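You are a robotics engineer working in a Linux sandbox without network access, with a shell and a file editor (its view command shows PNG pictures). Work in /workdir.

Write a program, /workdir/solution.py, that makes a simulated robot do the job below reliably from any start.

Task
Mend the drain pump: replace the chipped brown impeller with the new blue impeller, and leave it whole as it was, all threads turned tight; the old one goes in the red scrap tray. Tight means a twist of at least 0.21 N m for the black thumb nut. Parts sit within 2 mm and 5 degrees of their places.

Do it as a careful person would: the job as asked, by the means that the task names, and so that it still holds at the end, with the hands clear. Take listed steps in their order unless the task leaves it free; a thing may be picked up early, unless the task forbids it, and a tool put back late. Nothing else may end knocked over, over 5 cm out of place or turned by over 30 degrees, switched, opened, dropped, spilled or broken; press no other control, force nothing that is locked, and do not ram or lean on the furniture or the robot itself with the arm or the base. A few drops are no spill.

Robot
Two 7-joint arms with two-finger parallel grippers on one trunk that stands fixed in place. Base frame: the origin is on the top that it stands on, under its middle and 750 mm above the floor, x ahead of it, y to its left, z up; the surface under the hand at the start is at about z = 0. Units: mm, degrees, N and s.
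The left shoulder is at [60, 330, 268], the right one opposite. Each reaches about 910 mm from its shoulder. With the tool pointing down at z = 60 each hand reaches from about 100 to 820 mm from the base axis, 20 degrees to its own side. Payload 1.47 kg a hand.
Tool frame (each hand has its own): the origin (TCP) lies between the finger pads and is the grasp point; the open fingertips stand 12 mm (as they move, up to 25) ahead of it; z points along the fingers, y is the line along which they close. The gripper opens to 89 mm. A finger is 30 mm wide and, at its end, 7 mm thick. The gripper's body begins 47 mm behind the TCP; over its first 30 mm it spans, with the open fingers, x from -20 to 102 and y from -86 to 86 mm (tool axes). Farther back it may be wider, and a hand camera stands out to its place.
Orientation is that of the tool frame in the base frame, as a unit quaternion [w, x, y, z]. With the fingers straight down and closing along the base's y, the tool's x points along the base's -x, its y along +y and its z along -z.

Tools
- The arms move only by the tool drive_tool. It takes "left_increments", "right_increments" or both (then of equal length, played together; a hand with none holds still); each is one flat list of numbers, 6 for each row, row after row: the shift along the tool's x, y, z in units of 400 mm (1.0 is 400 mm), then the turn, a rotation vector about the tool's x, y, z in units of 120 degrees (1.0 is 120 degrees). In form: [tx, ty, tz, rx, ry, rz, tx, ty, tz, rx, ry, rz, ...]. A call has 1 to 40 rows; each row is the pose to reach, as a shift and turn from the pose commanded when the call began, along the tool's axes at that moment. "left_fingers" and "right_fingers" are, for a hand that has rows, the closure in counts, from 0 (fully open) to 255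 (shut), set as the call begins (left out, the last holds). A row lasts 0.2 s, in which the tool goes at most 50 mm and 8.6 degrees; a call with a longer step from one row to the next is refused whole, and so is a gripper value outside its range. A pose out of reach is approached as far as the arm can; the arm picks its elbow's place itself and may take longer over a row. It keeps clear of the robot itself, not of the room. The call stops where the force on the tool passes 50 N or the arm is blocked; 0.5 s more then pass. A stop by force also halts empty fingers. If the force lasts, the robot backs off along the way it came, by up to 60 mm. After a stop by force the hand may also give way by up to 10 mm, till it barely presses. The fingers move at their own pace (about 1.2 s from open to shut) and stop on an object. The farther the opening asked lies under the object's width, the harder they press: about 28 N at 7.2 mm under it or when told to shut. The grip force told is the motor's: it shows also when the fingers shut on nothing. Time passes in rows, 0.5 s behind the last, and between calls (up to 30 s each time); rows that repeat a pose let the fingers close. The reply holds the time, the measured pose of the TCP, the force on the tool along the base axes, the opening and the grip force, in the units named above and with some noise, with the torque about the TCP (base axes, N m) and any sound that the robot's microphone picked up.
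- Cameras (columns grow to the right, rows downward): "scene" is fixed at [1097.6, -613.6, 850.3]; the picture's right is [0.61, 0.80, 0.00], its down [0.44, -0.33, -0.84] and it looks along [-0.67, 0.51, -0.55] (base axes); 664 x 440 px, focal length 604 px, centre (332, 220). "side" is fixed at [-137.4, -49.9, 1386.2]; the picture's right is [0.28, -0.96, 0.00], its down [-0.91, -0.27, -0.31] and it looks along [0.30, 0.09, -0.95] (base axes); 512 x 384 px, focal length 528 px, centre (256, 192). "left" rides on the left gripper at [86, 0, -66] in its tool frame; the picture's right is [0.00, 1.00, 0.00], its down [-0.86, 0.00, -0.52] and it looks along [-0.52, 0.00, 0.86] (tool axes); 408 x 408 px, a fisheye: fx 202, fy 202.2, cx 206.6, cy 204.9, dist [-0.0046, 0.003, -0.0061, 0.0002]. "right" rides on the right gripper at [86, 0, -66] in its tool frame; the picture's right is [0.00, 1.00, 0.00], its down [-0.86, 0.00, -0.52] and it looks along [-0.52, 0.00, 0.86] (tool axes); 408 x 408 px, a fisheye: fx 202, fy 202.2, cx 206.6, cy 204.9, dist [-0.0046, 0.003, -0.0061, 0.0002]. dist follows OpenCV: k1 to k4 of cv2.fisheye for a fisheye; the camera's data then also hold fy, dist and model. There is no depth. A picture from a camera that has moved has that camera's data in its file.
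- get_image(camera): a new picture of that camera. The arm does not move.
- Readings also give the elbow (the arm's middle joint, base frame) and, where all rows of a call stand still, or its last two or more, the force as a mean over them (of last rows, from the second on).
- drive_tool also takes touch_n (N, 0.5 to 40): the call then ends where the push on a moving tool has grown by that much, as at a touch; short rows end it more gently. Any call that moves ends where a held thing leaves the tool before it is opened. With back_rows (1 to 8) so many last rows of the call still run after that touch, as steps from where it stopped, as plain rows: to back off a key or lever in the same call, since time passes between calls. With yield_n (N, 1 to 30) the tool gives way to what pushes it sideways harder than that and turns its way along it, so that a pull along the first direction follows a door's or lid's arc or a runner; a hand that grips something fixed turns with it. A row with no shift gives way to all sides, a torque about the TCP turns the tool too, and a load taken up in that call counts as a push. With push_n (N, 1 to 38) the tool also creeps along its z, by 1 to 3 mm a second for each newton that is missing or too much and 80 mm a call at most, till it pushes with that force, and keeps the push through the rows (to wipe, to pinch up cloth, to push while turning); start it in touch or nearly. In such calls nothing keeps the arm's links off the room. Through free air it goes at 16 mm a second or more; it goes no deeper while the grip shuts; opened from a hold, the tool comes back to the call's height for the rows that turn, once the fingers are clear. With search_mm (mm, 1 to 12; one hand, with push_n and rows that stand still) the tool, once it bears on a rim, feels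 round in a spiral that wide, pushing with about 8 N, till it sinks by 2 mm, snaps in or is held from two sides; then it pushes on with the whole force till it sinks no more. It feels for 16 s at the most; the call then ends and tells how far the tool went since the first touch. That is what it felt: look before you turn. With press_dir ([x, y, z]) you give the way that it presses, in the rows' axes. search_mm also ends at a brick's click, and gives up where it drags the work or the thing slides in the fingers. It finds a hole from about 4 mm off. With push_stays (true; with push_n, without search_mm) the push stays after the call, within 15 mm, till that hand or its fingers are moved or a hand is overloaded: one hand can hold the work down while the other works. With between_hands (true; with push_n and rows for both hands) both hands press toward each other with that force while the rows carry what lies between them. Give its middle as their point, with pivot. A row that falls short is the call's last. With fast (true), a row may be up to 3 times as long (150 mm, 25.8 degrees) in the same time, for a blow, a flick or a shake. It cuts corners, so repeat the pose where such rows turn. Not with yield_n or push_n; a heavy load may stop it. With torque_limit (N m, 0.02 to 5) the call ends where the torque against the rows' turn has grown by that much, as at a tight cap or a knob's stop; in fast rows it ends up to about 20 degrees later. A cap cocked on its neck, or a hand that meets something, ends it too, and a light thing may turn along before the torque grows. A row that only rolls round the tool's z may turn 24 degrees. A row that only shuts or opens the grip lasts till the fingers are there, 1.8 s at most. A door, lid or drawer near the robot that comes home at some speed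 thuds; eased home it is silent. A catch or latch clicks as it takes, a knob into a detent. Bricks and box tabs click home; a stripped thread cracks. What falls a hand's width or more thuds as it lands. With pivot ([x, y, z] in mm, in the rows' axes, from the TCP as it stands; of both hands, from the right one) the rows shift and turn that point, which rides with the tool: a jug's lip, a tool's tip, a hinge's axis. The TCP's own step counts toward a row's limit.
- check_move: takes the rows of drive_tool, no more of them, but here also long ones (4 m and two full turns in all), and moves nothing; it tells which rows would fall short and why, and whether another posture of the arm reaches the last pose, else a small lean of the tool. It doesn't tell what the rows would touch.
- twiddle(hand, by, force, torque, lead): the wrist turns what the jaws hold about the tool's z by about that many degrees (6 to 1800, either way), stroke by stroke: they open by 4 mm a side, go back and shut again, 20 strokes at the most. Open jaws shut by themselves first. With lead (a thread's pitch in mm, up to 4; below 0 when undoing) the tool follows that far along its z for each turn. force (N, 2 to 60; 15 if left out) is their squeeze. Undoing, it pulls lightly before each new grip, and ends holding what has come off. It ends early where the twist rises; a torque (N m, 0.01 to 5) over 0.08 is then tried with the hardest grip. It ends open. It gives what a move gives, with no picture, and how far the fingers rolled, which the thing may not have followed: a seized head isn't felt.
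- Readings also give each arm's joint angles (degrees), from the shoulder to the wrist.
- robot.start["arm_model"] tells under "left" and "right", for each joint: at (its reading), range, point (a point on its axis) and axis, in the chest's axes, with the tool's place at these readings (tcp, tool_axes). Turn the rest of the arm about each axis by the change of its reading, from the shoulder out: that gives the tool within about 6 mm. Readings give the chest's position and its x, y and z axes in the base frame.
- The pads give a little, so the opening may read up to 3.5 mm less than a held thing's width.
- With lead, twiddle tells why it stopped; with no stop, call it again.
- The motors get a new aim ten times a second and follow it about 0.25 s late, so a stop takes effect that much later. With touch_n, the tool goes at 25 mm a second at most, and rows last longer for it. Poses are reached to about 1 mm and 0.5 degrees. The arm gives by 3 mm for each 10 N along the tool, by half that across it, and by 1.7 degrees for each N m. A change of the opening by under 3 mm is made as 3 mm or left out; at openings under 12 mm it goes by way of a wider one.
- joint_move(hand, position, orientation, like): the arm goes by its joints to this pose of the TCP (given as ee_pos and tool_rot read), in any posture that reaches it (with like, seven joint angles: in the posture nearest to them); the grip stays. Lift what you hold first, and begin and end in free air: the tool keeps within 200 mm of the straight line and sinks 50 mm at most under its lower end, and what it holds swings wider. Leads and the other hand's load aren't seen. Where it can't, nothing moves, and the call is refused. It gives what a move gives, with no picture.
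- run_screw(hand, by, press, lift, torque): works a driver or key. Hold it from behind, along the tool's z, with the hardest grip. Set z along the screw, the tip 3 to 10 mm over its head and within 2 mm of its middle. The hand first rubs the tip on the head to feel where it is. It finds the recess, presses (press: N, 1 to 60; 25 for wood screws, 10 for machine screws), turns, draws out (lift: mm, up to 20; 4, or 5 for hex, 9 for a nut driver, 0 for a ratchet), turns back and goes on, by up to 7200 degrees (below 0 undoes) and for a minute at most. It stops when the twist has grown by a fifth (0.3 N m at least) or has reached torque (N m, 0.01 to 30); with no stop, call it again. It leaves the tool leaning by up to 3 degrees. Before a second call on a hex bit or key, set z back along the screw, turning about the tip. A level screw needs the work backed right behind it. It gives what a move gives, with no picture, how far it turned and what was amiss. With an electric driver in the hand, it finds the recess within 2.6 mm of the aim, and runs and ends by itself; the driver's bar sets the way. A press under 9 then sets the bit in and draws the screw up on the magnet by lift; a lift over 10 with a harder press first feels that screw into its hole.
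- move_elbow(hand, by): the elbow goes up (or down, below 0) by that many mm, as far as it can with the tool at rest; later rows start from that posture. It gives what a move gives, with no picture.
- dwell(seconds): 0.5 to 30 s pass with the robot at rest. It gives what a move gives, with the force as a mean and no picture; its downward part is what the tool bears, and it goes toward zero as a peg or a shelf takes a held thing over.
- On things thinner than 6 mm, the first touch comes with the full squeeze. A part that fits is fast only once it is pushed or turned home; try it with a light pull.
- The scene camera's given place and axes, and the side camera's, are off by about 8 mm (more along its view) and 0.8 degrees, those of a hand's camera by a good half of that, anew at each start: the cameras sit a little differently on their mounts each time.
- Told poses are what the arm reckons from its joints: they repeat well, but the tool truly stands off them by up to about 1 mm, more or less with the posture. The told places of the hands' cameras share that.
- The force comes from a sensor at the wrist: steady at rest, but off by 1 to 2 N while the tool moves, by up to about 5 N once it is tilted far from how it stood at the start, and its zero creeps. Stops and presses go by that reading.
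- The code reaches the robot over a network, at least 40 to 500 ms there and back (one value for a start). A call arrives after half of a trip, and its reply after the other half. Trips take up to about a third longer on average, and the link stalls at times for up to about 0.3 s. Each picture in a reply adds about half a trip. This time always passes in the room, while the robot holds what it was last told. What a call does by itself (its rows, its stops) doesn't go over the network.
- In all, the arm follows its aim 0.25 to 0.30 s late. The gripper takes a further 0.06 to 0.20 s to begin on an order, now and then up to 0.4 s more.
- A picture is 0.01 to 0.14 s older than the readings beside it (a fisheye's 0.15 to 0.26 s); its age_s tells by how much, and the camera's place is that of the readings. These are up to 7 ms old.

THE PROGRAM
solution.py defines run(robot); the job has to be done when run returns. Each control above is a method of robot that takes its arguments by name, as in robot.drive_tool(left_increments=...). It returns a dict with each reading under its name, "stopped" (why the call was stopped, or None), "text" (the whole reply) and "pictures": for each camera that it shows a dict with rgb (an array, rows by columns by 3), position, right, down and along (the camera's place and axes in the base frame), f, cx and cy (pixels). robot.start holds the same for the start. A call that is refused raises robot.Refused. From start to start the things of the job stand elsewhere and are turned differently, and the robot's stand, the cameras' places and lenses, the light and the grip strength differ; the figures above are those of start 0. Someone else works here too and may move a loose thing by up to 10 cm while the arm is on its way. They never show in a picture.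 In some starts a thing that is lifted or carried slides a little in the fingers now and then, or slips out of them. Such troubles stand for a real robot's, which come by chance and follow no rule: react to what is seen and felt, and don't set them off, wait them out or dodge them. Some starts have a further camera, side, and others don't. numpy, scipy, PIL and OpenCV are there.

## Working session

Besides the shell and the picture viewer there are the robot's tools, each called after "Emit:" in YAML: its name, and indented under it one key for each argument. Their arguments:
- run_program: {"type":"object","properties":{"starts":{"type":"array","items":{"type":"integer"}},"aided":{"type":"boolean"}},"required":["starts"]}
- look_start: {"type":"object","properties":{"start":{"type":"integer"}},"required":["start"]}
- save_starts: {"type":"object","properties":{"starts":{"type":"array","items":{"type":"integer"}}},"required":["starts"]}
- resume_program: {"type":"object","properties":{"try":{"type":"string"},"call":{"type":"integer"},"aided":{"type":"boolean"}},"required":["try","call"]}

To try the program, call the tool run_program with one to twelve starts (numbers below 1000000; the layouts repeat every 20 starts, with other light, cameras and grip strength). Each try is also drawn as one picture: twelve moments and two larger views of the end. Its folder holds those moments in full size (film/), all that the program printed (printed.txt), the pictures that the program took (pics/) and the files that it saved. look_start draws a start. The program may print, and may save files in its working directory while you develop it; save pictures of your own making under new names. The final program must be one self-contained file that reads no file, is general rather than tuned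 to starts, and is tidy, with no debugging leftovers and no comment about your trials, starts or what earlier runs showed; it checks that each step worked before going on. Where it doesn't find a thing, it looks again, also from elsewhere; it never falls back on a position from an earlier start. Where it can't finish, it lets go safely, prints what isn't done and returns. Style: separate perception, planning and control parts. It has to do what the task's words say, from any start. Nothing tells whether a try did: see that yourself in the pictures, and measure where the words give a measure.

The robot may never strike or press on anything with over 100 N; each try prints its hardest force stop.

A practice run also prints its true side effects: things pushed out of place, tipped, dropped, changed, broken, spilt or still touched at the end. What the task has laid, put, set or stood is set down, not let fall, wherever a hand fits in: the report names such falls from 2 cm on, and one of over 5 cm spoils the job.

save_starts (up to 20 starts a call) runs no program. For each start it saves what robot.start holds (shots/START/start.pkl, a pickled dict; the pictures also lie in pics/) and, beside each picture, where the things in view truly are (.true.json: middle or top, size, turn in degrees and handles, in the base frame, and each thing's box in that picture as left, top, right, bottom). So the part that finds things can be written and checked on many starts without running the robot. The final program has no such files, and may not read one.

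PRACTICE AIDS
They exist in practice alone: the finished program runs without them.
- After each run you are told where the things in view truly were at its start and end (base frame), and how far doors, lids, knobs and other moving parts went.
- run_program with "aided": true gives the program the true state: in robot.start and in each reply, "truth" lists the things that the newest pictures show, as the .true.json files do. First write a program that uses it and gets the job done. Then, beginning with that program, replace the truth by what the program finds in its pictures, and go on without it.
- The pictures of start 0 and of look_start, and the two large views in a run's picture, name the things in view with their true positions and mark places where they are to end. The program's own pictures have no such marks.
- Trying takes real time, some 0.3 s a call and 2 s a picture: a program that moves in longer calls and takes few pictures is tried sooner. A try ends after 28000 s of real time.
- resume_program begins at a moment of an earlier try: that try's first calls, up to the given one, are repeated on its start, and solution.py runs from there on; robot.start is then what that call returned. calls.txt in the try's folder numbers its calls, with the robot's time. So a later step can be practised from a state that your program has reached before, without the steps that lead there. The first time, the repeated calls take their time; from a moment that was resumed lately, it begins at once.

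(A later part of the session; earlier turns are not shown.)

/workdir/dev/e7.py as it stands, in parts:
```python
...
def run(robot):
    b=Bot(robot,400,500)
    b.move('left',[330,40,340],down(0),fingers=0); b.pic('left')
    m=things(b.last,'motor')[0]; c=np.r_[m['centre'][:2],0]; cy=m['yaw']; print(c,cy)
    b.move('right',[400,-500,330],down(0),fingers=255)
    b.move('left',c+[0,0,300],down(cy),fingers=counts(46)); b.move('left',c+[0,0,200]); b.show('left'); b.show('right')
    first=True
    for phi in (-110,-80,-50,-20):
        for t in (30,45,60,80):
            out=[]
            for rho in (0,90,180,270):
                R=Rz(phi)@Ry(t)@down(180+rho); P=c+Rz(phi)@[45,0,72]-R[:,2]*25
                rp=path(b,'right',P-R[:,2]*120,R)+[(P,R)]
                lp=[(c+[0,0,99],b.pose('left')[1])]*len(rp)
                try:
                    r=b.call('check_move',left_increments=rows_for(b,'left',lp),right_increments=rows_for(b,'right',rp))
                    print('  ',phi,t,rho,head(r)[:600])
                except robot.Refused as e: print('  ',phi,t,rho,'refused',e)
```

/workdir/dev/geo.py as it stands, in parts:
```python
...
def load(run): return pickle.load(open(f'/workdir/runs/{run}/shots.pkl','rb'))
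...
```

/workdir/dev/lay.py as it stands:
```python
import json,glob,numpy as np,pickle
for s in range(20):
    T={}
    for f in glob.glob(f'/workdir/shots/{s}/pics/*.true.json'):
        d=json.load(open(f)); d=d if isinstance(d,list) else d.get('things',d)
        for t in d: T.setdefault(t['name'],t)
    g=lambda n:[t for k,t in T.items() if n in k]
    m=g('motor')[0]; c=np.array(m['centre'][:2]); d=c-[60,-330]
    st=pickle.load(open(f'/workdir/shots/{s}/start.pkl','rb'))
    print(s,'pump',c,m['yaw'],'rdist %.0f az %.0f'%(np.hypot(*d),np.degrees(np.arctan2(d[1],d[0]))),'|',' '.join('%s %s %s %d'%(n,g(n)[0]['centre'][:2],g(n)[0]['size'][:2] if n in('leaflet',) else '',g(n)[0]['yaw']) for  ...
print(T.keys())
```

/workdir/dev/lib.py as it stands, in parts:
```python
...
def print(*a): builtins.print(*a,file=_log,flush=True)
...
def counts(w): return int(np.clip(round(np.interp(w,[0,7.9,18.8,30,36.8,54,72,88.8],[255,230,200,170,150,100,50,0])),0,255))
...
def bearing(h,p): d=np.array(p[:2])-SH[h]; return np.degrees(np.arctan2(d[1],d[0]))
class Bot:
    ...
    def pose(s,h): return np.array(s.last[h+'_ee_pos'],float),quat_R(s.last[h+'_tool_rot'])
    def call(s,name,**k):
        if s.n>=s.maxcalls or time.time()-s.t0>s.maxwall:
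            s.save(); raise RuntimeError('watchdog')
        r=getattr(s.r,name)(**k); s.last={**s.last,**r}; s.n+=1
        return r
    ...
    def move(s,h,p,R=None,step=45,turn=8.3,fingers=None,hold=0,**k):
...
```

```bash
cd /workdir; head -30 runs/010_start0/log.txt | cut -c1-700
```

```text
[ 260. -135.    0.] -94.0
 #5 t 12.8 w17 [260.1, -135.6, 200.5] yaw -94.2 tilt 0.2 -0.0 F [-0.1, -0.1, 0.4] T [0.02, -0.03, -0.02] op 46.0 0.0 J7 157.1 
 #5 t 12.8 w17 [400.0, -500.1, 329.6] yaw -0.0 tilt -0.1 0.0 F [0.1, 0.0, -0.3] T [0.0, 0.01, 0.01] op 0.0 22.4 J7 142.4 
   -110 30 0 
   -110 30 90 
   -110 30 180 
   -110 30 270 
   -110 45 0 
   -110 45 90 
   -110 45 180 
   -110 45 270 
   -110 60 0 
   -110 60 90 
   -110 60 180 
   -110 60 270 
   -110 80 0 
   -110 80 90 
   -110 80 180 
   -110 80 270 
   -80 30 0 every row is in reach
   -80 30 90 
   -80 30 180 
   -80 30 270 every row is in reach
   -80 45 0 every row is in reach
   -80 45 90 
   -80 45 180 
   -80 45 270 every row is in reach
   -80 60 0 every row is in reach
   -80 60 90 
   -80 60 180 
```

```bash
cd /workdir; for s in 0 4 8; do grep -c "every row" runs/010_start$s/log.txt; grep "every row" runs/010_start$s/log.txt | awk '{printf "%s/%s/%s ",$1,$2,$3}'; echo; done; tail -5 runs/010_start0/calls.txt | cut -c1-600; ls runs/010_start0
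```

```text
24
-80/30/0 -80/30/270 -80/45/0 -80/45/270 -80/60/0 -80/60/270 -80/80/0 -80/80/270 -50/30/0 -50/30/270 -50/45/0 -50/45/270 -50/60/0 -50/60/270 -50/80/0 -50/80/270 -20/30/0 -20/30/270 -20/45/0 -20/45/270 -20/60/0 -20/60/270 -20/80/0 -20/80/270 
0

17
-80/60/0 -50/30/0 -50/30/270 -50/45/0 -50/45/270 -50/60/0 -50/60/270 -50/80/0 -50/80/270 -20/30/0 -20/30/270 -20/45/0 -20/45/270 -20/60/0 -20/60/270 -20/80/0 -20/80/270 
65 42.3 s check_move
66 42.8 s check_move
67 43.3 s check_move
68 43.8 s check_move
69 44.3 s check_move
calls.txt
film
film.png
log.txt
pics
printed.txt
solution.py
```

```bash
cd /workdir; sed -i "s/print('  ',phi,t,rho,head(r)\[:600\])/print('  ',phi,t,rho,r['text'].replace('\\\\n',' | ')[:900])/" dev/e7.py; grep -n "print('  '" dev/e7.py; cat dev/lib.py dev/e7.py > solution.py
```

```text
28:                    print('  ',phi,t,rho,r['text'].replace('\n',' | ')[:900])
29:                except robot.Refused as e: print('  ',phi,t,rho,'refused',e)
```

Emit:
run_program:
  starts: [4,8]
  aided: true

```text
start 4: the program ran to its end; ended at 21 s after 69 calls; force stops 0; side effects: none; picture: runs/011_start4/film.png
truly, at the start (base frame, mm): pump motor middle [225.0, -263.0, 59.0], turned -98.0 degrees; new blue impeller middle [189.0, -5.0, 18.0], turned 91.0 degrees; pump cover middle [212.0, -258.0, 98.0], turned -98.0 degrees; black thumb nut middle [232.0, -206.0, 114.0], turned -98.0 degrees; black thumb nut middle [218.0, -315.0, 114.0], turned -98.0 degrees; chipped brown impeller middle [225.0, -263.0, 82.0], turned -98.0 degrees; scrap top [261.0, 214.0, 4.0], turned -85.0 degrees; drain pump leaflet middle [552.0, 69.0, 133.0], turned -94.0 degrees; bagged beige trousers middle [352.0, -573.0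, 29.0], turned -103.0 degrees; open laundry bag middle [365.0, -577.0, 21.0]; folded sarong middle [353.0, -574.0, 9.0], turned -103.0 degrees; pump parts board middle [279.0, 26.0, 4.0], turned -98.0 degrees; perfume bottle trigger middle [662.0, -238.0, 29.0], turned to -0.0 degrees (shut 0.0, open 16.0); paper slip middle [624.0, -470.0, 1.0], its own corners [[616.0, -429.0, 0.0], [588.0, -493.0, 0.0], [632.0, -512.0, 0.0], [660.0, -448.0, 0.0]], 100% lying open; red scrap tray middle [261.0, 214.0, 15.0], turned -85.0 degrees
truly, at the end (base frame, mm): pump motor middle [225.0, -263.0, 59.0], turned -98.0 degrees; new blue impeller middle [189.0, -5.0, 18.0], turned 91.0 degrees; pump cover middle [212.0, -258.0, 98.0], turned -98.0 degrees; black thumb nut middle [232.0, -206.0, 114.0], turned -98.0 degrees; black thumb nut middle [218.0, -315.0, 114.0], turned -98.0 degrees; chipped brown impeller middle [225.0, -263.0, 82.0], turned -98.0 degrees; scrap top [261.0, 214.0, 4.0], turned -85.0 degrees; bagged beige trousers middle [352.0, -573.0, 29.0], turned -103.0 degrees; open laundry bag middle [365.0, -577.0, 21.0]; folded sarong middle [353.0, -574.0, 9.0], turned -103.0 degrees; paper slip middle [624.0, -470.0, 1.0], its own corners [[616.0, -429.0, 0.0], [588.0, -493.0, 0.0], [632.0, -512.0, 0.0], [660.0, -448.0, 0.0]], 100% lying open; pump parts board middle [279.0, 26.0, 4.0], turned -98.0 degrees; perfume spray bottle middle [629.0, -307.0, 29.0], turned 173.0 degrees
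truly, parts that move: perfume bottle trigger turns from 0 (shut) to 16 (open) degrees: -0 at the start, -0 to -0 on the way, -0 at the end

start 8: the program ran to its end; ended at 34 s after 69 calls; force stops 0; side effects: none; picture: runs/011_start8/film.png
truly, at the start (base frame, mm): pump motor middle [162.0, -151.0, 59.0], turned -141.0 degrees; new blue impeller middle [213.0, 33.0, 18.0], turned 53.0 degrees; pump cover middle [155.0, -139.0, 98.0], turned -141.0 degrees; black thumb nut middle [207.0, -115.0, 114.0], turned -141.0 degrees; black thumb nut middle [121.0, -184.0, 114.0], turned -141.0 degrees; chipped brown impeller middle [162.0, -151.0, 82.0], turned -141.0 degrees; scrap top [217.0, 294.0, 4.0], turned -87.0 degrees; drain pump leaflet middle [504.0, 97.0, 133.0], turned -88.0 degrees; bagged beige trousers middle [302.0, -523.0, 29.0], turned -103.0 degrees; open laundry bag middle [315.0, -527.0, 21.0]; folded sarong middle [303.0, -524.0, 9.0], turned -103.0 degrees; perfume bottle trigger middle [612.0, -188.0, 29.0], turned to -0.0 degrees (shut 0.0, open 16.0); pump parts board middle [235.0, 107.0, 4.0], turned -87.0 degrees; paper slip middle [574.0, -420.0, 1.0], its own corners [[566.0, -379.0, 0.0], [538.0, -443.0, 0.0], [582.0, -462.0, 0.0], [610.0, -398.0, 0.0]], 100% lying open; perfume spray bottle middle [579.0, -257.0, 29.0], turned 173.0 degrees; folded t-shirt middle [813.0, 172.0, 93.0], turned -87.0 degrees
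truly, at the end (base frame, mm): pump motor middle [162.0, -151.0, 59.0], turned -141.0 degrees; new blue impeller middle [213.0, 33.0, 18.0], turned 53.0 degrees; pump cover middle [155.0, -139.0, 98.0], turned -141.0 degrees; black thumb nut middle [207.0, -115.0, 114.0], turned -141.0 degrees; black thumb nut middle [121.0, -184.0, 114.0], turned -141.0 degrees; chipped brown impeller middle [162.0, -151.0, 82.0], turned -141.0 degrees; scrap top [217.0, 294.0, 4.0], turned -87.0 degrees; bagged beige trousers middle [302.0, -523.0, 29.0], turned -103.0 degrees; open laundry bag middle [315.0, -527.0, 21.0]; pump parts board middle [235.0, 107.0, 4.0], turned -87.0 degrees; folded sarong middle [303.0, -524.0, 9.0], turned -103.0 degrees; paper slip middle [574.0, -420.0, 1.0], its own corners [[566.0, -379.0, 0.0], [538.0, -443.0, 0.0], [582.0, -462.0, 0.0], [610.0, -398.0, 0.0]], 100% lying open; folded sweater middle [761.0, -533.0, 129.0], turned -97.0 degrees; perfume spray bottle middle [579.0, -257.0, 29.0], turned 173.0 degrees; drain pump leaflet middle [504.0, 97.0, 133.0], turned -88.0 degrees; folded shirt middle [770.0, -508.0, 101.0], turned -92.0 degrees
truly, parts that move: perfume bottle trigger turns from 0 (shut) to 16 (open) degrees: -0 at the start, -0 to -0 on the way, -0 at the end
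```

```bash
cd /workdir; head -3 runs/011_start4/log.txt; sed -n '20,23p;36,43p' runs/011_start4/log.txt | cut -c1-900; echo;  sed -n '4,4p;20,31p;37,38p' runs/011_start8/log.txt | cut -c1-900
```

```text
[ 225. -263.    0.] -98.0
 #5 t 12.6 w16 [229.2, -250.8, 290.5] yaw -109.3 tilt -0.1 -0.1 F [0.2, -0.3, 0.2] T [0.04, 0.03, 0.0] op 45.6 0.1 J7 149.6 
 #5 t 12.6 w16 [399.6, -499.7, 330.3] yaw -0.0 tilt 0.1 0.1 F [-0.3, -0.1, -0.2] T [0.0, -0.03, 0.0] op 0.0 17.4 J7 146.0 
   -80 30 0 left hand would fall short: row 1, 2, 3, 4 (row 1: the arm would meet the other arm; short by 192.0 mm and 0.0 degrees; another posture of the arm reaches the last pose)
   -80 30 90 left hand would fall short: row 1, 2 (row 1: the arm would meet the other arm; short by 191.0 mm and 0.0 degrees; another posture of the arm reaches the last pose) | right hand would fall short: row 4, 5 (row 4: the arm would meet the other arm; short by 24.0 mm and 126.0 degrees; another posture of the arm reaches the last pose)
   -80 30 180 left hand would fall short: row 1, 2 (row 1: the arm would meet the other arm; short by 191.0 mm and 0.0 degrees; another posture of the arm reaches the last pose) | right hand would fall short: row 3, 4, 5 (row 3: the arm would meet the other arm; short by 22.0 mm and 110.0 degrees; another posture of the arm reaches the last pose)
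   -80 30 270 left hand would fall short: row 1, 2, 3, 4, 5 (row 1: the arm would meet the other arm; short by 192.0 mm and 0.0 degrees; another posture of the arm reaches the last pose)
   -50 30 0 left hand would fall short: row 1, 2, 3 (row 1: the arm would meet the other arm; short by 192.0 mm and 0.0 degrees; another posture of the arm reaches the last pose)
   -50 30 90 left hand would fall short: row 1, 2 (row 1: the arm would meet the other arm; short by 191.0 mm and 0.0 degrees; another posture of the arm reaches the last pose) | right hand would fall short: row 4, 5 (row 4: the arm would meet the other arm; short by 19.0 mm and 107.0 degrees; another posture of the arm reaches the last pose)
   -50 30 180 left hand would fall short: row 1, 2 (row 1: the arm would meet the other arm; short by 191.0 mm and 0.0 degrees; another posture of the arm reaches the last pose) | right hand would fall short: row 3, 4, 5 (row 3: the arm would meet the other arm; short by 19.0 mm and 96.0 degrees; another posture of the arm reaches the last pose)
   -50 30 270 left hand would fall short: row 1, 2, 3, 4, 5 (row 1: the arm would meet the other arm; short by 192.0 mm and 0.0 degrees; another posture of the arm reaches the last pose)
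   -50 45 0 left hand would fall short: row 1, 2, 3, 4 (row 1: the arm would meet the other arm; short by 192.0 mm and 0.0 degrees; another posture of the arm reaches the last pose)
   -50 45 90 left hand would fall short: row 1, 2, 3 (row 1: the arm would meet the other arm; short by 191.0 mm and 0.0 degrees; another posture of the arm reaches the last pose) | right hand would fall short: row 4, 5 (row 4: the arm would meet the other arm; short by 20.0 mm and 115.0 degrees; another posture of the arm reaches the last pose)
   -50 45 180 left hand would fall short: row 1, 2 (row 1: the arm would meet the other arm; short by 191.0 mm and 0.0 degrees; another posture of the arm reaches the last pose) | right hand would fall short: row 3, 4, 5 (row 3: the arm would meet the other arm; short by 19.0 mm and 101.0 degrees; another posture of the arm reaches the last pose)
   -50 45 270 left hand would fall short: row 1, 2, 3 (row 1: the arm would meet the other arm; short by 192.0 mm and 0.0 degrees; another posture of the arm reaches the last pose)

   -110 30 0 right hand would fall short: row 4, 5 (row 4: the arm would meet the robot's body; short by 87.0 mm and 17.0 degrees; no clear posture reaches the last pose from here)
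   -80 30 0 right hand would fall short: row 5 (row 5: joint 2, 4 at its end (1 is at the shoulder); short by 60.0 mm and 0.0 degrees; another posture of the arm reaches the last pose)
   -80 30 90 right hand would fall short: row 4, 5 (row 4: the arm would meet the robot's body; short by 51.0 mm and 186.0 degrees; another posture of the arm reaches the last pose)
   -80 30 180 right hand would fall short: row 3, 4, 5 (row 3: the arm would meet the other arm; short by 31.0 mm and 103.0 degrees; another posture of the arm reaches the last pose)
   -80 30 270 right hand would fall short: row 2, 3, 4, 5 (row 2: the arm would meet the other arm; short by 42.0 mm and 130.0 degrees; no clear posture reaches the last pose from here; it does with the tool turned by [-15.0, -3.0, 0.0] degrees about the base axes)
   -80 45 0 right hand would fall short: row 5 (row 5: joint 2, 4 at its end (1 is at the shoulder); short by 28.0 mm and 0.0 degrees; another posture of the arm reaches the last pose)
   -80 45 90 right hand would fall short: row 4, 5 (row 4: the arm would meet the robot's body; short by 40.0 mm and 150.0 degrees; another posture of the arm reaches the last pose)
   -80 45 180 right hand would fall short: row 3, 4, 5 (row 3: the arm would meet the other arm; short by 29.0 mm and 101.0 degrees; another posture of the arm reaches the last pose)
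   -80 45 270 right hand would fall short: row 4, 5 (row 4: the arm would meet the robot's body; short by 26.0 mm and 4.0 degrees; no clear posture reaches the last pose from here; it does with the tool turned by [-30.0, -5.0, 0.0] degrees about the base axes)
   -80 60 0 every row is in reach
   -80 60 90 right hand would fall short: row 4, 5 (row 4: the arm would meet the robot's body; short by 35.0 mm and 131.0 degrees; another posture of the arm reaches the last pose)
   -80 60 180 right hand would fall short: row 3, 4, 5 (row 3: the arm would meet the other arm; short by 26.0 mm and 92.0 degrees; another posture of the arm reaches the last pose)
   -80 60 270 right hand would fall short: row 5 (row 5: the arm would meet the robot's body; short by 116.0 mm and 0.0 degrees; no clear posture reaches the last pose from here; it does with the tool turned by [-3.0, 15.0, 26.0] degrees about the base axes)
   -50 30 90 right hand would fall short: row 4, 5 (row 4: the arm would meet the robot's body; short by 30.0 mm and 109.0 degrees; another posture of the arm reaches the last pose)
   -50 30 180 right hand would fall short: row 3, 4, 5 (row 3: the arm would meet the other arm; short by 26.0 mm and 87.0 degrees; another posture of the arm reaches the last pose)
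```

```bash
cd /workdir/dev; python lay.py | head -20 | python -c "
import sys,re,json
L=[]
for l in sys.stdin:
    m=re.match(r'(\d+) pump \[ *(-?\d+)\. +(-?\d+)\.\] (-?\d+)',l); L.append([int(x) for x in m.groups()[1:]])
print(L); json.dump(L,open('layouts.json','w'))"
cat > ik.py <<'E'
import numpy as np,pickle,json
from scipy.spatial.transform import Rotation as Rot
from scipy.optimize import least_squares
st=pickle.load(open('/workdir/shots/0/start.pkl','rb')); AM=st['arm_model']; CH=np.array([0,0,268.])
def Rz(a): return Rot.from_euler('z',a,degrees=True).as_matrix()
def Ry(a): return Rot.from_euler('y',a,degrees=True).as_matrix()
def down(y): return Rz(y)@np.diag([-1.,1,-1])
def wrap(a,p=360): return (a+p/2)%p-p/2
def fk(m,q):
    T=np.eye(3);t=np.zeros(3);pts=[];axs=[]
    for i in range(7):
        a=np.array(m['axis'][i]);a=a/np.linalg.norm(a);o=np.array(m['point'][i])
        pts.append(T@o+t+CH);axs.append(T@a)
        Q=Rot.from_rotvec(a*(q[i]-m['at'][i]),degrees=True).as_matrix()
        t=t+T@(o-Q@o);T=T@Q
    return T@m['tcp']+t+CH,T@np.array(m['tool_axes']).T,np.array(pts),np.array(axs)
def ik(m,p,R,like,w=0.02):
    rg=np.array(m['range'])
    def f(q):
        P,Q,_,_=fk(m,q); return np.r_[P-p,Rot.from_matrix(R.T@Q).as_rotvec(degrees=True)*3,w*(q-like)*[5,1,1,0.1,1,0.1,0.1]]
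    r=least_squares(f,np.clip(like,rg[:,0]+1,rg[:,1]-1),bounds=(rg[:,0],rg[:,1])); return r.x,np.linalg.norm(r.fun[:6])
if __name__=='__main__':
  np.set_printoptions(precision=0,suppress=True,linewidth=200)
  for x,y,yaw in json.load(open('layouts.json')):
    opts=[]
    for sx,base in((52.5,yaw),(-57.5,yaw+180)):
        rel=np.clip(wrap(-42-base),-45,45); opts.append((abs(wrap(base+rel+42)),sx,wrap(base+rel),rel))
    _,sx,phi,rel=min(opts); t=42
    R=Rz(phi)@Ry(t)@down(180); P=np.array([x,y,0])+Rz(yaw)@[sx,0,72]-R@[15,0,25]
    out=[]
    for like in([100,-40,-120,70,0,130,0],):
      for j7 in(-150,150):
        q,e=ik(AM['right'],P,R,np.array(like[:6]+[j7],float)); out.append((e,q))
    e,q=min(out,key=lambda o:o[0]); print(x,y,yaw,'phi',phi,'rel',rel,q,'%.1f'%e,'elbow',fk(AM['right'],q)[2][3],'wrist',fk(AM['right'],q)[2][5])
E
python ik.py
```

```text
[[260, -135, -94], [218, -201, -35], [288, -138, -45], [328, -230, -144], [225, -263, -98], [246, -156, -26], [223, -248, -73], [179, -165, -89], [162, -151, -141], [337, -180, -121], [334, -239, -103], [276, -202, -110], [283, -192, -76], [238, -147, -142], [355, -180, -80], [250, -139, -138], [217, -235, -59], [349, -165, -56], [316, -129, -67], [268, -219, -102]]
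260 -135 -94 phi -49.0 rel 45.0 [ 82. -68. -86. 158. -33.  64.  89.] 0.1 elbow [  73. -604.  383.] wrist [ 311. -365.  285.]
218 -201 -35 phi -42.0 rel -7.0 [ 80. -69. -87. 153. -33.  75.  80.] 0.1 elbow [  64. -607.  378.] wrist [ 331. -395.  292.]
288 -138 -45 phi -42.0 rel 3.0 [102. -39. -94. 142.  -5.  61.  62.] 0.0 elbow [ 150. -502.  494.] wrist [ 387. -321.  308.]
328 -230 -144 phi -9.0 rel -45.0 [125. -68. -96. 115. -35.  94.  62.] 0.1 elbow [ 259. -526.  373.] wrist [ 506. -285.  308.]
225 -263 -98 phi -53.0 rel 45.0 [  55. -116.  -86.  154.  -52.  115.  100.] 0.2 elbow [ -50. -576.  142.] wrist [ 267. -504.  275.]
246 -156 -26 phi -42.0 rel -16.0 [ 94. -44. -88. 149. -11.  60.  67.] 0.0 elbow [ 126. -529.  479.] wrist [ 357. -330.  304.]
223 -248 -73 phi -42.0 rel 31.0 [  71. -116.  -84.  149.  -53.  116.   99.] 0.1 elbow [  21. -598.  144.] wrist [ 322. -474.  276.]
179 -165 -89 phi -44.0 rel 45.0 [ 65. -94. -88. 167. -47.  89.  98.] 0.2 elbow [ -14. -618.  249.] wrist [ 256. -395.  277.]
162 -151 -141 phi -6.0 rel -45.0 [102.  -2. -69. 145.  25.  72.  24.] 0.0 elbow [ 106. -311.  561.] wrist [ 322. -159.  330.]
337 -180 -121 phi -76.0 rel 45.0 [ 67. -71. -88. 160. -39.  56. 102.] 0.2 elbow [  -2. -605.  364.] wrist [ 282. -420.  273.]
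334 -239 -103 phi -58.0 rel 45.0 [ 73. -52. -89. 146. -19.  67.  69.] 0.1 elbow [  43. -565.  450.] wrist [ 342. -455.  302.]
276 -202 -110 phi -65.0 rel 45.0 [ 59. -87. -88. 161. -46.  78. 100.] 0.2 elbow [ -45. -608.  284.] wrist [ 267. -447.  275.]
283 -192 -76 phi -42.0 rel 34.0 [ 84. -51. -88. 147. -19.  69.  65.] 0.1 elbow [  89. -559.  455.] wrist [ 359. -393.  305.]
238 -147 -142 phi -7.0 rel -45.0 [129. -63. -95. 130. -29.  80.  71.] 0.1 elbow [ 268. -501.  396.] wrist [ 425. -201.  301.]
355 -180 -80 phi -42.0 rel 38.0 [ 102.  -41. -100.  134.   -9.   68.   58.] 0.0 elbow [ 153. -514.  483.] wrist [ 426. -374.  311.]
250 -139 -138 phi -3.0 rel -45.0 [135. -68. -95. 125. -32.  85.  71.] 0.1 elbow [ 288. -488.  376.] wrist [ 441. -181.  300.]
217 -235 -59 phi -42.0 rel 17.0 [ 71. -90. -86. 152. -45.  95.  87.] 0.1 elbow [  14. -624.  272.] wrist [ 318. -449.  286.]
349 -165 -56 phi -42.0 rel 14.0 [106. -51. -99. 131. -17.  69.  67.] 0.0 elbow [ 175. -538.  447.] wrist [ 442. -360.  304.]
316 -129 -67 phi -42.0 rel 25.0 [104. -42. -95. 140.  -8.  62.  64.] 0.0 elbow [ 159. -512.  482.] wrist [ 399. -326.  306.]
268 -219 -102 phi -57.0 rel 45.0 [ 63. -89. -87. 156. -46.  86.  95.] 0.2 elbow [ -25. -615.  274.] wrist [ 289. -459.  280.]
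```

```bash
cd /workdir; cat > dev/e8.py <<'E'
import re
from scipy.optimize import least_squares
LAY=[[260, -135, -94], [218, -201, -35], [288, -138, -45], [328, -230, -144], [225, -263, -98], [246, -156, -26], [223, -248, -73], [179, -165, -89], [162, -151, -141], [337, -180, -121], [334, -239, -103], [276, -202, -110], [283, -192, -76], [238, -147, -142], [355, -180, -80], [250, -139, -138], [217, -235, -59], [349, -165, -56], [316, -129, -67], [268, -219, -102],[170,-260,-125],[175,-250,-150],[170,-255,-30],[360,-260,-130]]
CH=np.array([0,0,268.])
def chain(m,q):
    T=np.eye(3);t=np.zeros(3);pts=[]
    for i in range(7):
        a=np.array(m['axis'][i]);a=a/np.linalg.norm(a);o=np.array(m['point'][i])
        pts.append(T@o+t+CH)
        Q=Rot.from_rotvec(a*(q[i]-m['at'][i]),degrees=True).as_matrix()
        t=t+T@(o-Q@o);T=T@Q
    return T@m['tcp']+t+CH,T@np.array(m['tool_axes']).T,np.array(pts)
def swivel(pts):
    u=pts[5]-pts[1]; u/=np.linalg.norm(u); r=np.cross(u,[0,0,1]); r/=np.linalg.norm(r); up=np.cross(r,u); e=pts[3]-pts[1]
    return np.degrees(np.arctan2(e@r,e@up))
def ik(m,p,R,seed,sw):
    rg=np.array(m['range'])
    def f(q):
        P,Q,pts=chain(m,q); return np.r_[P-p,Rot.from_matrix(R.T@Q).as_rotvec(degrees=True)*3,0.2*(swivel(pts)-sw)]
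    r=least_squares(f,seed,bounds=(rg[:,0]+8,rg[:,1]-8),max_nfev=60); return r.x,np.linalg.norm(r.fun[:6])
def rows_for(b,h,poses):
    p0,R0=b.pose(h)
    return [float(x) for q,Q in poses for x in np.r_[R0.T@(q-p0)/400,Rot.from_matrix(R0.T@Q).as_rotvec(degrees=True)/120]]
def run(robot):
    b=Bot(robot,400,900); m=robot.start['arm_model']['right']
    k=[386.2,462.3,378.0,319.0,461.9,386.0].index(robot.start['left_ee_pos'][0])
    b.move('left',[330,140,340],down(0),fingers=counts(56))
    b.move('right',[400,-500,330],down(0),fingers=counts(12))
    for fam,seed in (('std',[-80,30,70,130,0,70,60]),('flip',[100,-30,-100,130,0,70,60])):
      for x,y,yaw in LAY[k::6]:
        c=np.array([x,y,0.]); opts=[]
        for sx,base in((52.5,yaw),(-57.5,yaw+180)):
            rel=np.clip(wrap(-35-base),-48,48); opts.append((abs(wrap(base+rel+35)),sx,wrap(base+rel),rel,base))
        _,sx,phi,rel,base=min(opts); t=45
        R=Rz(phi)@Ry(t)@down(180); P=c+Rz(yaw)@[sx,0,72]-R@[15,0,25]
        j=np.clip(wrap(base-bearing('left',c)-180),-168,168); yl=j+bearing('left',c)+180
        b.move('left',[330,140,340],down(j+bearing('left',[330,140])+180))
        for sw in (25,50):
            S=P+[0,0,150]+Rz(phi)@[30,0,0]
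            q,e=ik(m,S,R,np.array(seed,float),sw); qq=Rot.from_matrix(R).as_quat()
            try:
                r=b.call('joint_move',hand='right',position=S.tolist(),orientation=np.roll(qq,1).tolist(),like=q.tolist())
                rp=[(P+[0,0,60]+Rz(phi)@[10,0,0],R),(P,R),(P,R),(P,R),(P,R)]
                lp=[b.pose('left')]*2+[(c+[0,0,z],down(yl)) for z in(230,150,99)]
                r=b.call('check_move',left_increments=rows_for(b,'left',lp),right_increments=rows_for(b,'right',rp))
                print(fam,sw,x,y,yaw,'phi',phi,'q',np.round(q),'e%.1f'%e,np.round(b.last['right_joint angles']),r['text'].replace('\n',' | ')[:400])
            except robot.Refused as e: print(fam,sw,x,y,yaw,'refused',e)
E
cat dev/lib.py dev/e8.py > solution.py
```

```text
(no output)
```

Emit:
run_program:
  starts: [0,1,2,3,4,5]

```text
start 0: the program ran to its end; ended at 68 s after 42 calls; force stops 0; side effects: none; picture: runs/012_start0/film.png
truly, at the start (base frame, mm): pump motor middle [260.0, -135.0, 59.0], turned -94.0 degrees; new blue impeller middle [274.0, 43.0, 18.0], turned 172.0 degrees; pump cover middle [246.0, -132.0, 98.0], turned -94.0 degrees; black thumb nut middle [263.0, -78.0, 114.0], turned -94.0 degrees; black thumb nut middle [256.0, -187.0, 114.0], turned -94.0 degrees; scrap top [259.0, 316.0, 4.0], turned -79.0 degrees; drain pump leaflet middle [560.0, 100.0, 133.0], turned -90.0 degrees; bagged beige trousers middle [352.0, -523.0, 29.0], turned -103.0 degrees; open laundry bag middle [365.0, -527.0, 21.0]; folded sarong middle [353.0, -524.0, 9.0], turned -103.0 degrees; perfume spray bottle middle [629.0, -257.0, 29.0], turned 173.0 degrees; pump parts board middle [258.0, 82.0, 4.0], turned -78.0 degrees; paper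 slip middle [624.0, -420.0, 1.0], its own corners [[616.0, -378.0, 0.0], [588.0, -443.0, 0.0], [632.0, -462.0, 0.0], [660.0, -398.0, 0.0]], 100% lying open; perfume bottle trigger middle [662.0, -188.0, 29.0], turned to -0.0 degrees (shut 0.0, open 16.0); folded sweater middle [811.0, -532.0, 129.0], turned -97.0 degrees; red scrap tray middle [259.0, 316.0, 15.0], turned -79.0 degrees
truly, at the end (base frame, mm): pump motor middle [260.0, -135.0, 59.0], turned -94.0 degrees; new blue impeller middle [274.0, 43.0, 18.0], turned 172.0 degrees; pump cover middle [246.0, -132.0, 98.0], turned -94.0 degrees; black thumb nut middle [263.0, -78.0, 114.0], turned -94.0 degrees; black thumb nut middle [256.0, -187.0, 114.0], turned -94.0 degrees; scrap top [259.0, 316.0, 4.0], turned -79.0 degrees; drain pump leaflet middle [560.0, 100.0, 133.0], turned -90.0 degrees; perfume spray bottle middle [629.0, -257.0, 29.0], turned 173.0 degrees; pump parts board middle [258.0, 82.0, 4.0], turned -78.0 degrees; perfume bottle trigger middle [662.0, -188.0, 29.0], turned to -0.0 degrees (shut 0.0, open 16.0); red scrap tray middle [259.0, 316.0, 15.0], turned -79.0 degrees; bagged beige trousers middle [352.0, -523.0, 29.0], turned -103.0 degrees; open laundry bag middle [365.0, -527.0, 21.0]; folded sarong middle [353.0, -524.0, 9.0], turned -103.0 degrees; paper slip middle [624.0, -420.0, 1.0], its own corners [[616.0, -378.0, 0.0], [588.0, -443.0, 0.0], [632.0, -462.0, 0.0], [660.0, -398.0, 0.0]], 100% lying open
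truly, parts that move: perfume bottle trigger turns from 0 (shut) to 16 (open) degrees: -0 at the start, -0 to -0 on the way, -0 at the end

start 1: the program ran to its end; ended at 73 s after 42 calls; force stops 0; side effects: none; picture: runs/012_start1/film.png
truly, at the start (base frame, mm): pump motor middle [218.0, -201.0, 59.0], turned -35.0 degrees; new blue impeller middle [242.0, 74.0, 18.0], turned 22.0 degrees; pump cover middle [208.0, -210.0, 98.0], turned -35.0 degrees; black thumb nut middle [170.0, -168.0, 114.0], turned -35.0 degrees; black thumb nut middle [260.0, -230.0, 114.0], turned -35.0 degrees; scrap top [267.0, 269.0, 4.0], turned -86.0 degrees; drain pump leaflet middle [550.0, 90.0, 133.0], turned -90.0 degrees; pump parts board middle [299.0, 49.0, 4.0], turned -80.0 degrees; bagged beige trousers middle [352.0, -573.0, 29.0], turned -103.0 degrees; open laundry bag middle [365.0, -577.0, 21.0]; folded sarong middle [353.0, -574.0, 9.0], turned -103.0 degrees; perfume bottle trigger middle [662.0, -238.0, 29.0], turned to -0.0 degrees (shut 0.0, open 16.0); perfume spray bottle middle [629.0, -307.0, 29.0], turned 173.0 degrees; red scrap tray middle [267.0, 269.0, 15.0], turned -86.0 degrees; paper slip middle [624.0, -470.0, 1.0], its own corners [[616.0, -429.0, 0.0], [588.0, -493.0, 0.0], [632.0, -512.0, 0.0], [660.0, -448.0, 0.0]], 100% lying open
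truly, at the end (base frame, mm): pump motor middle [218.0, -201.0, 59.0], turned -35.0 degrees; new blue impeller middle [242.0, 74.0, 18.0], turned 22.0 degrees; pump cover middle [208.0, -210.0, 98.0], turned -35.0 degrees; black thumb nut middle [170.0, -168.0, 114.0], turned -35.0 degrees; black thumb nut middle [260.0, -230.0, 114.0], turned -35.0 degrees; scrap top [267.0, 269.0, 4.0], turned -86.0 degrees; drain pump leaflet middle [550.0, 90.0, 133.0], turned -90.0 degrees; pump parts board middle [299.0, 49.0, 4.0], turned -80.0 degrees; bagged beige trousers middle [352.0, -573.0, 29.0], turned -103.0 degrees; red scrap tray middle [267.0, 269.0, 15.0], turned -86.0 degrees; open laundry bag middle [365.0, -577.0, 21.0]; folded sarong middle [353.0, -574.0, 9.0], turned -103.0 degrees; perfume spray bottle middle [629.0, -307.0, 29.0], turned 173.0 degrees; perfume bottle trigger middle [662.0, -238.0, 29.0], turned to -0.0 degrees (shut 0.0, open 16.0)
truly, parts that move: perfume bottle trigger turns from 0 (shut) to 16 (open) degrees: -0 at the start, -0 to -0 on the way, -0 at the end

start 2: the program ran to its end; ended at 83 s after 43 calls; force stops 0; side effects: none; picture: runs/012_start2/film.png
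truly, at the start (base frame, mm): pump motor middle [288.0, -138.0, 59.0], turned -45.0 degrees; new blue impeller middle [334.0, 47.0, 18.0], turned -136.0 degrees; pump cover middle [276.0, -146.0, 98.0], turned -45.0 degrees; black thumb nut middle [247.0, -97.0, 114.0], turned -45.0 degrees; black thumb nut middle [325.0, -175.0, 114.0], turned -45.0 degrees; chipped brown impeller middle [288.0, -138.0, 82.0], turned -45.0 degrees; scrap top [256.0, 318.0, 4.0], turned -88.0 degrees; drain pump leaflet middle [546.0, 103.0, 133.0], turned -87.0 degrees; pump parts board middle [302.0, 93.0, 4.0], turned -100.0 degrees; red scrap tray middle [256.0, 318.0, 15.0], turned -88.0 degrees
truly, at the end (base frame, mm): pump motor middle [288.0, -138.0, 59.0], turned -45.0 degrees; new blue impeller middle [334.0, 47.0, 18.0], turned -136.0 degrees; pump cover middle [276.0, -146.0, 98.0], turned -45.0 degrees; black thumb nut middle [247.0, -97.0, 114.0], turned -45.0 degrees; black thumb nut middle [325.0, -175.0, 114.0], turned -45.0 degrees; chipped brown impeller middle [288.0, -138.0, 82.0], turned -45.0 degrees; scrap top [256.0, 318.0, 4.0], turned -88.0 degrees; drain pump leaflet middle [546.0, 103.0, 133.0], turned -87.0 degrees; pump parts board middle [302.0, 93.0, 4.0], turned -100.0 degrees; red scrap tray middle [256.0, 318.0, 15.0], turned -88.0 degrees; bagged beige trousers middle [352.0, -523.0, 29.0], turned -103.0 degrees; open laundry bag middle [365.0, -527.0, 21.0]; folded sarong middle [353.0, -524.0, 9.0], turned -103.0 degrees; perfume spray bottle middle [629.0, -257.0, 29.0], turned 173.0 degrees

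start 3: the program ran to its end; ended at 66 s after 42 calls; force stops 0; side effects: none; picture: runs/012_start3/film.png
truly, at the start (base frame, mm): pump motor middle [328.0, -230.0, 59.0], turned -144.0 degrees; new blue impeller middle [250.0, 26.0, 18.0], turned 130.0 degrees; pump cover middle [323.0, -217.0, 98.0], turned -144.0 degrees; black thumb nut middle [375.0, -196.0, 114.0], turned -144.0 degrees; black thumb nut middle [286.0, -260.0, 114.0], turned -144.0 degrees; scrap top [262.0, 258.0, 4.0], turned -78.0 degrees; bagged beige trousers middle [352.0, -573.0, 29.0], turned -103.0 degrees; open laundry bag middle [365.0, -577.0, 21.0]; folded sarong middle [353.0, -574.0, 9.0], turned -103.0 degrees; paper slip middle [624.0, -470.0, 1.0], its own corners [[616.0, -429.0, 0.0], [588.0, -493.0, 0.0], [632.0, -512.0, 0.0], [660.0, -448.0, 0.0]], 100% lying open; perfume spray bottle middle [629.0, -307.0, 29.0], turned 173.0 degrees; pump parts board middle [246.0, 22.0, 4.0], turned -82.0 degrees; drain pump leaflet middle [564.0, 76.0, 133.0], turned -90.0 degrees; folded sweater middle [811.0, -583.0, 129.0], turned -97.0 degrees; perfume bottle trigger middle [662.0, -238.0, 29.0], turned to -0.0 degrees (shut 0.0, open 16.0); folded shirt middle [820.0, -558.0, 101.0], turned -92.0 degrees
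truly, at the end (base frame, mm): pump motor middle [328.0, -230.0, 59.0], turned -144.0 degrees; new blue impeller middle [250.0, 26.0, 18.0], turned 130.0 degrees; pump cover middle [323.0, -217.0, 98.0], turned -144.0 degrees; black thumb nut middle [375.0, -196.0, 114.0], turned -144.0 degrees; black thumb nut middle [286.0, -260.0, 114.0], turned -144.0 degrees; chipped brown impeller middle [328.0, -230.0, 82.0], turned -144.0 degrees; scrap top [262.0, 258.0, 4.0], turned -78.0 degrees; drain pump leaflet middle [564.0, 76.0, 133.0], turned -90.0 degrees; pump parts board middle [246.0, 22.0, 4.0], turned -82.0 degrees; red scrap tray middle [262.0, 258.0, 15.0], turned -78.0 degrees; bagged beige trousers middle [352.0, -573.0, 29.0], turned -103.0 degrees; open laundry bag middle [365.0, -577.0, 21.0]; folded sarong middle [353.0, -574.0, 9.0], turned -103.0 degrees; perfume spray bottle middle [629.0, -307.0, 29.0], turned 173.0 degrees
truly, parts that move: perfume bottle trigger turns from 0 (shut) to 16 (open) degrees: -0 at the start, -0 to -0 on the way, -0 at the end

start 4: the program ran to its end; ended at 70 s after 42 calls; force stops 0; side effects: none; picture: runs/012_start4/film.png
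truly, at the start (base frame, mm): pump motor middle [225.0, -263.0, 59.0], turned -98.0 degrees; new blue impeller middle [189.0, -5.0, 18.0], turned 91.0 degrees; pump cover middle [212.0, -258.0, 98.0], turned -98.0 degrees; black thumb nut middle [232.0, -206.0, 114.0], turned -98.0 degrees; black thumb nut middle [218.0, -315.0, 114.0], turned -98.0 degrees; chipped brown impeller middle [225.0, -263.0, 82.0], turned -98.0 degrees; scrap top [261.0, 214.0, 4.0], turned -85.0 degrees; drain pump leaflet middle [552.0, 69.0, 133.0], turned -94.0 degrees; bagged beige trousers middle [352.0, -573.0, 29.0], turned -103.0 degrees; open laundry bag middle [365.0, -577.0, 21.0]; folded sarong middle [353.0, -574.0, 9.0], turned -103.0 degrees; pump parts board middle [279.0, 26.0, 4.0], turned -98.0 degrees; perfume bottle trigger middle [662.0, -238.0, 29.0], turned to -0.0 degrees (shut 0.0, open 16.0); paper slip middle [624.0, -470.0, 1.0], its own corners [[616.0, -429.0, 0.0], [588.0, -493.0, 0.0], [632.0, -512.0, 0.0], [660.0, -448.0, 0.0]], 100% lying open; red scrap tray middle [261.0, 214.0, 15.0], turned -85.0 degrees
truly, at the end (base frame, mm): pump motor middle [225.0, -263.0, 59.0], turned -98.0 degrees; new blue impeller middle [189.0, -5.0, 18.0], turned 91.0 degrees; pump cover middle [212.0, -258.0, 98.0], turned -98.0 degrees; black thumb nut middle [232.0, -206.0, 114.0], turned -98.0 degrees; black thumb nut middle [218.0, -315.0, 114.0], turned -98.0 degrees; chipped brown impeller middle [225.0, -263.0, 82.0], turned -98.0 degrees; scrap top [261.0, 214.0, 4.0], turned -85.0 degrees; drain pump leaflet middle [552.0, 69.0, 133.0], turned -94.0 degrees; red scrap tray middle [261.0, 214.0, 15.0], turned -85.0 degrees; pump parts board middle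 [279.0, 26.0, 4.0], turned -98.0 degrees; bagged beige trousers middle [352.0, -573.0, 29.0], turned -103.0 degrees; open laundry bag middle [365.0, -577.0, 21.0]; folded sarong middle [353.0, -574.0, 9.0], turned -103.0 degrees; perfume spray bottle middle [629.0, -307.0, 29.0], turned 173.0 degrees
truly, parts that move: perfume bottle trigger turns from 0 (shut) to 16 (open) degrees: -0 at the start, -0 to -0 on the way, -0 at the end

start 5: the program ran to its end; ended at 77 s after 42 calls; force stops 0; side effects: none; picture: runs/012_start5/film.png
truly, at the start (base frame, mm): pump motor middle [246.0, -156.0, 59.0], turned -26.0 degrees; new blue impeller middle [292.0, 130.0, 18.0], turned -112.0 degrees; pump cover middle [238.0, -167.0, 98.0], turned -26.0 degrees; black thumb nut middle [194.0, -131.0, 114.0], turned -26.0 degrees; black thumb nut middle [293.0, -179.0, 114.0], turned -26.0 degrees; chipped brown impeller middle [246.0, -156.0, 82.0], turned -26.0 degrees; scrap top [317.0, 304.0, 4.0], turned -107.0 degrees; drain pump leaflet middle [597.0, 123.0, 133.0], turned -94.0 degrees; pump parts board middle [348.0, 104.0, 4.0], turned -85.0 degrees; bagged beige trousers middle [402.0, -523.0, 29.0], turned -103.0 degrees; open laundry bag middle [415.0, -527.0, 21.0]; red scrap tray middle [317.0, 304.0, 15.0], turned -107.0 degrees; folded sarong middle [403.0, -524.0, 9.0], turned -103.0 degrees
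truly, at the end (base frame, mm): pump motor middle [246.0, -156.0, 59.0], turned -26.0 degrees; new blue impeller middle [292.0, 130.0, 18.0], turned -112.0 degrees; pump cover middle [238.0, -167.0, 98.0], turned -26.0 degrees; black thumb nut middle [194.0, -131.0, 114.0], turned -26.0 degrees; black thumb nut middle [293.0, -179.0, 114.0], turned -26.0 degrees; scrap top [317.0, 304.0, 4.0], turned -107.0 degrees; perfume spray bottle middle [679.0, -257.0, 29.0], turned 173.0 degrees; pump parts board middle [348.0, 104.0, 4.0], turned -85.0 degrees; perfume bottle trigger middle [712.0, -188.0, 29.0], turned to -0.0 degrees (shut 0.0, open 16.0); drain pump leaflet middle [597.0, 123.0, 133.0], turned -94.0 degrees; red scrap tray middle [317.0, 304.0, 15.0], turned -107.0 degrees; bagged beige trousers middle [402.0, -523.0, 29.0], turned -103.0 degrees; open laundry bag middle [415.0, -527.0, 21.0]; folded sarong middle [403.0, -524.0, 9.0], turned -103.0 degrees; paper slip middle [674.0, -420.0, 1.0], its own corners [[666.0, -379.0, 0.0], [638.0, -443.0, 0.0], [682.0, -462.0, 0.0], [710.0, -398.0, 0.0]], 100% lying open
truly, parts that move: perfume bottle trigger turns from 0 (shut) to 16 (open) degrees: -0 at the start, -0 to -0 on the way, -0 at the end
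```

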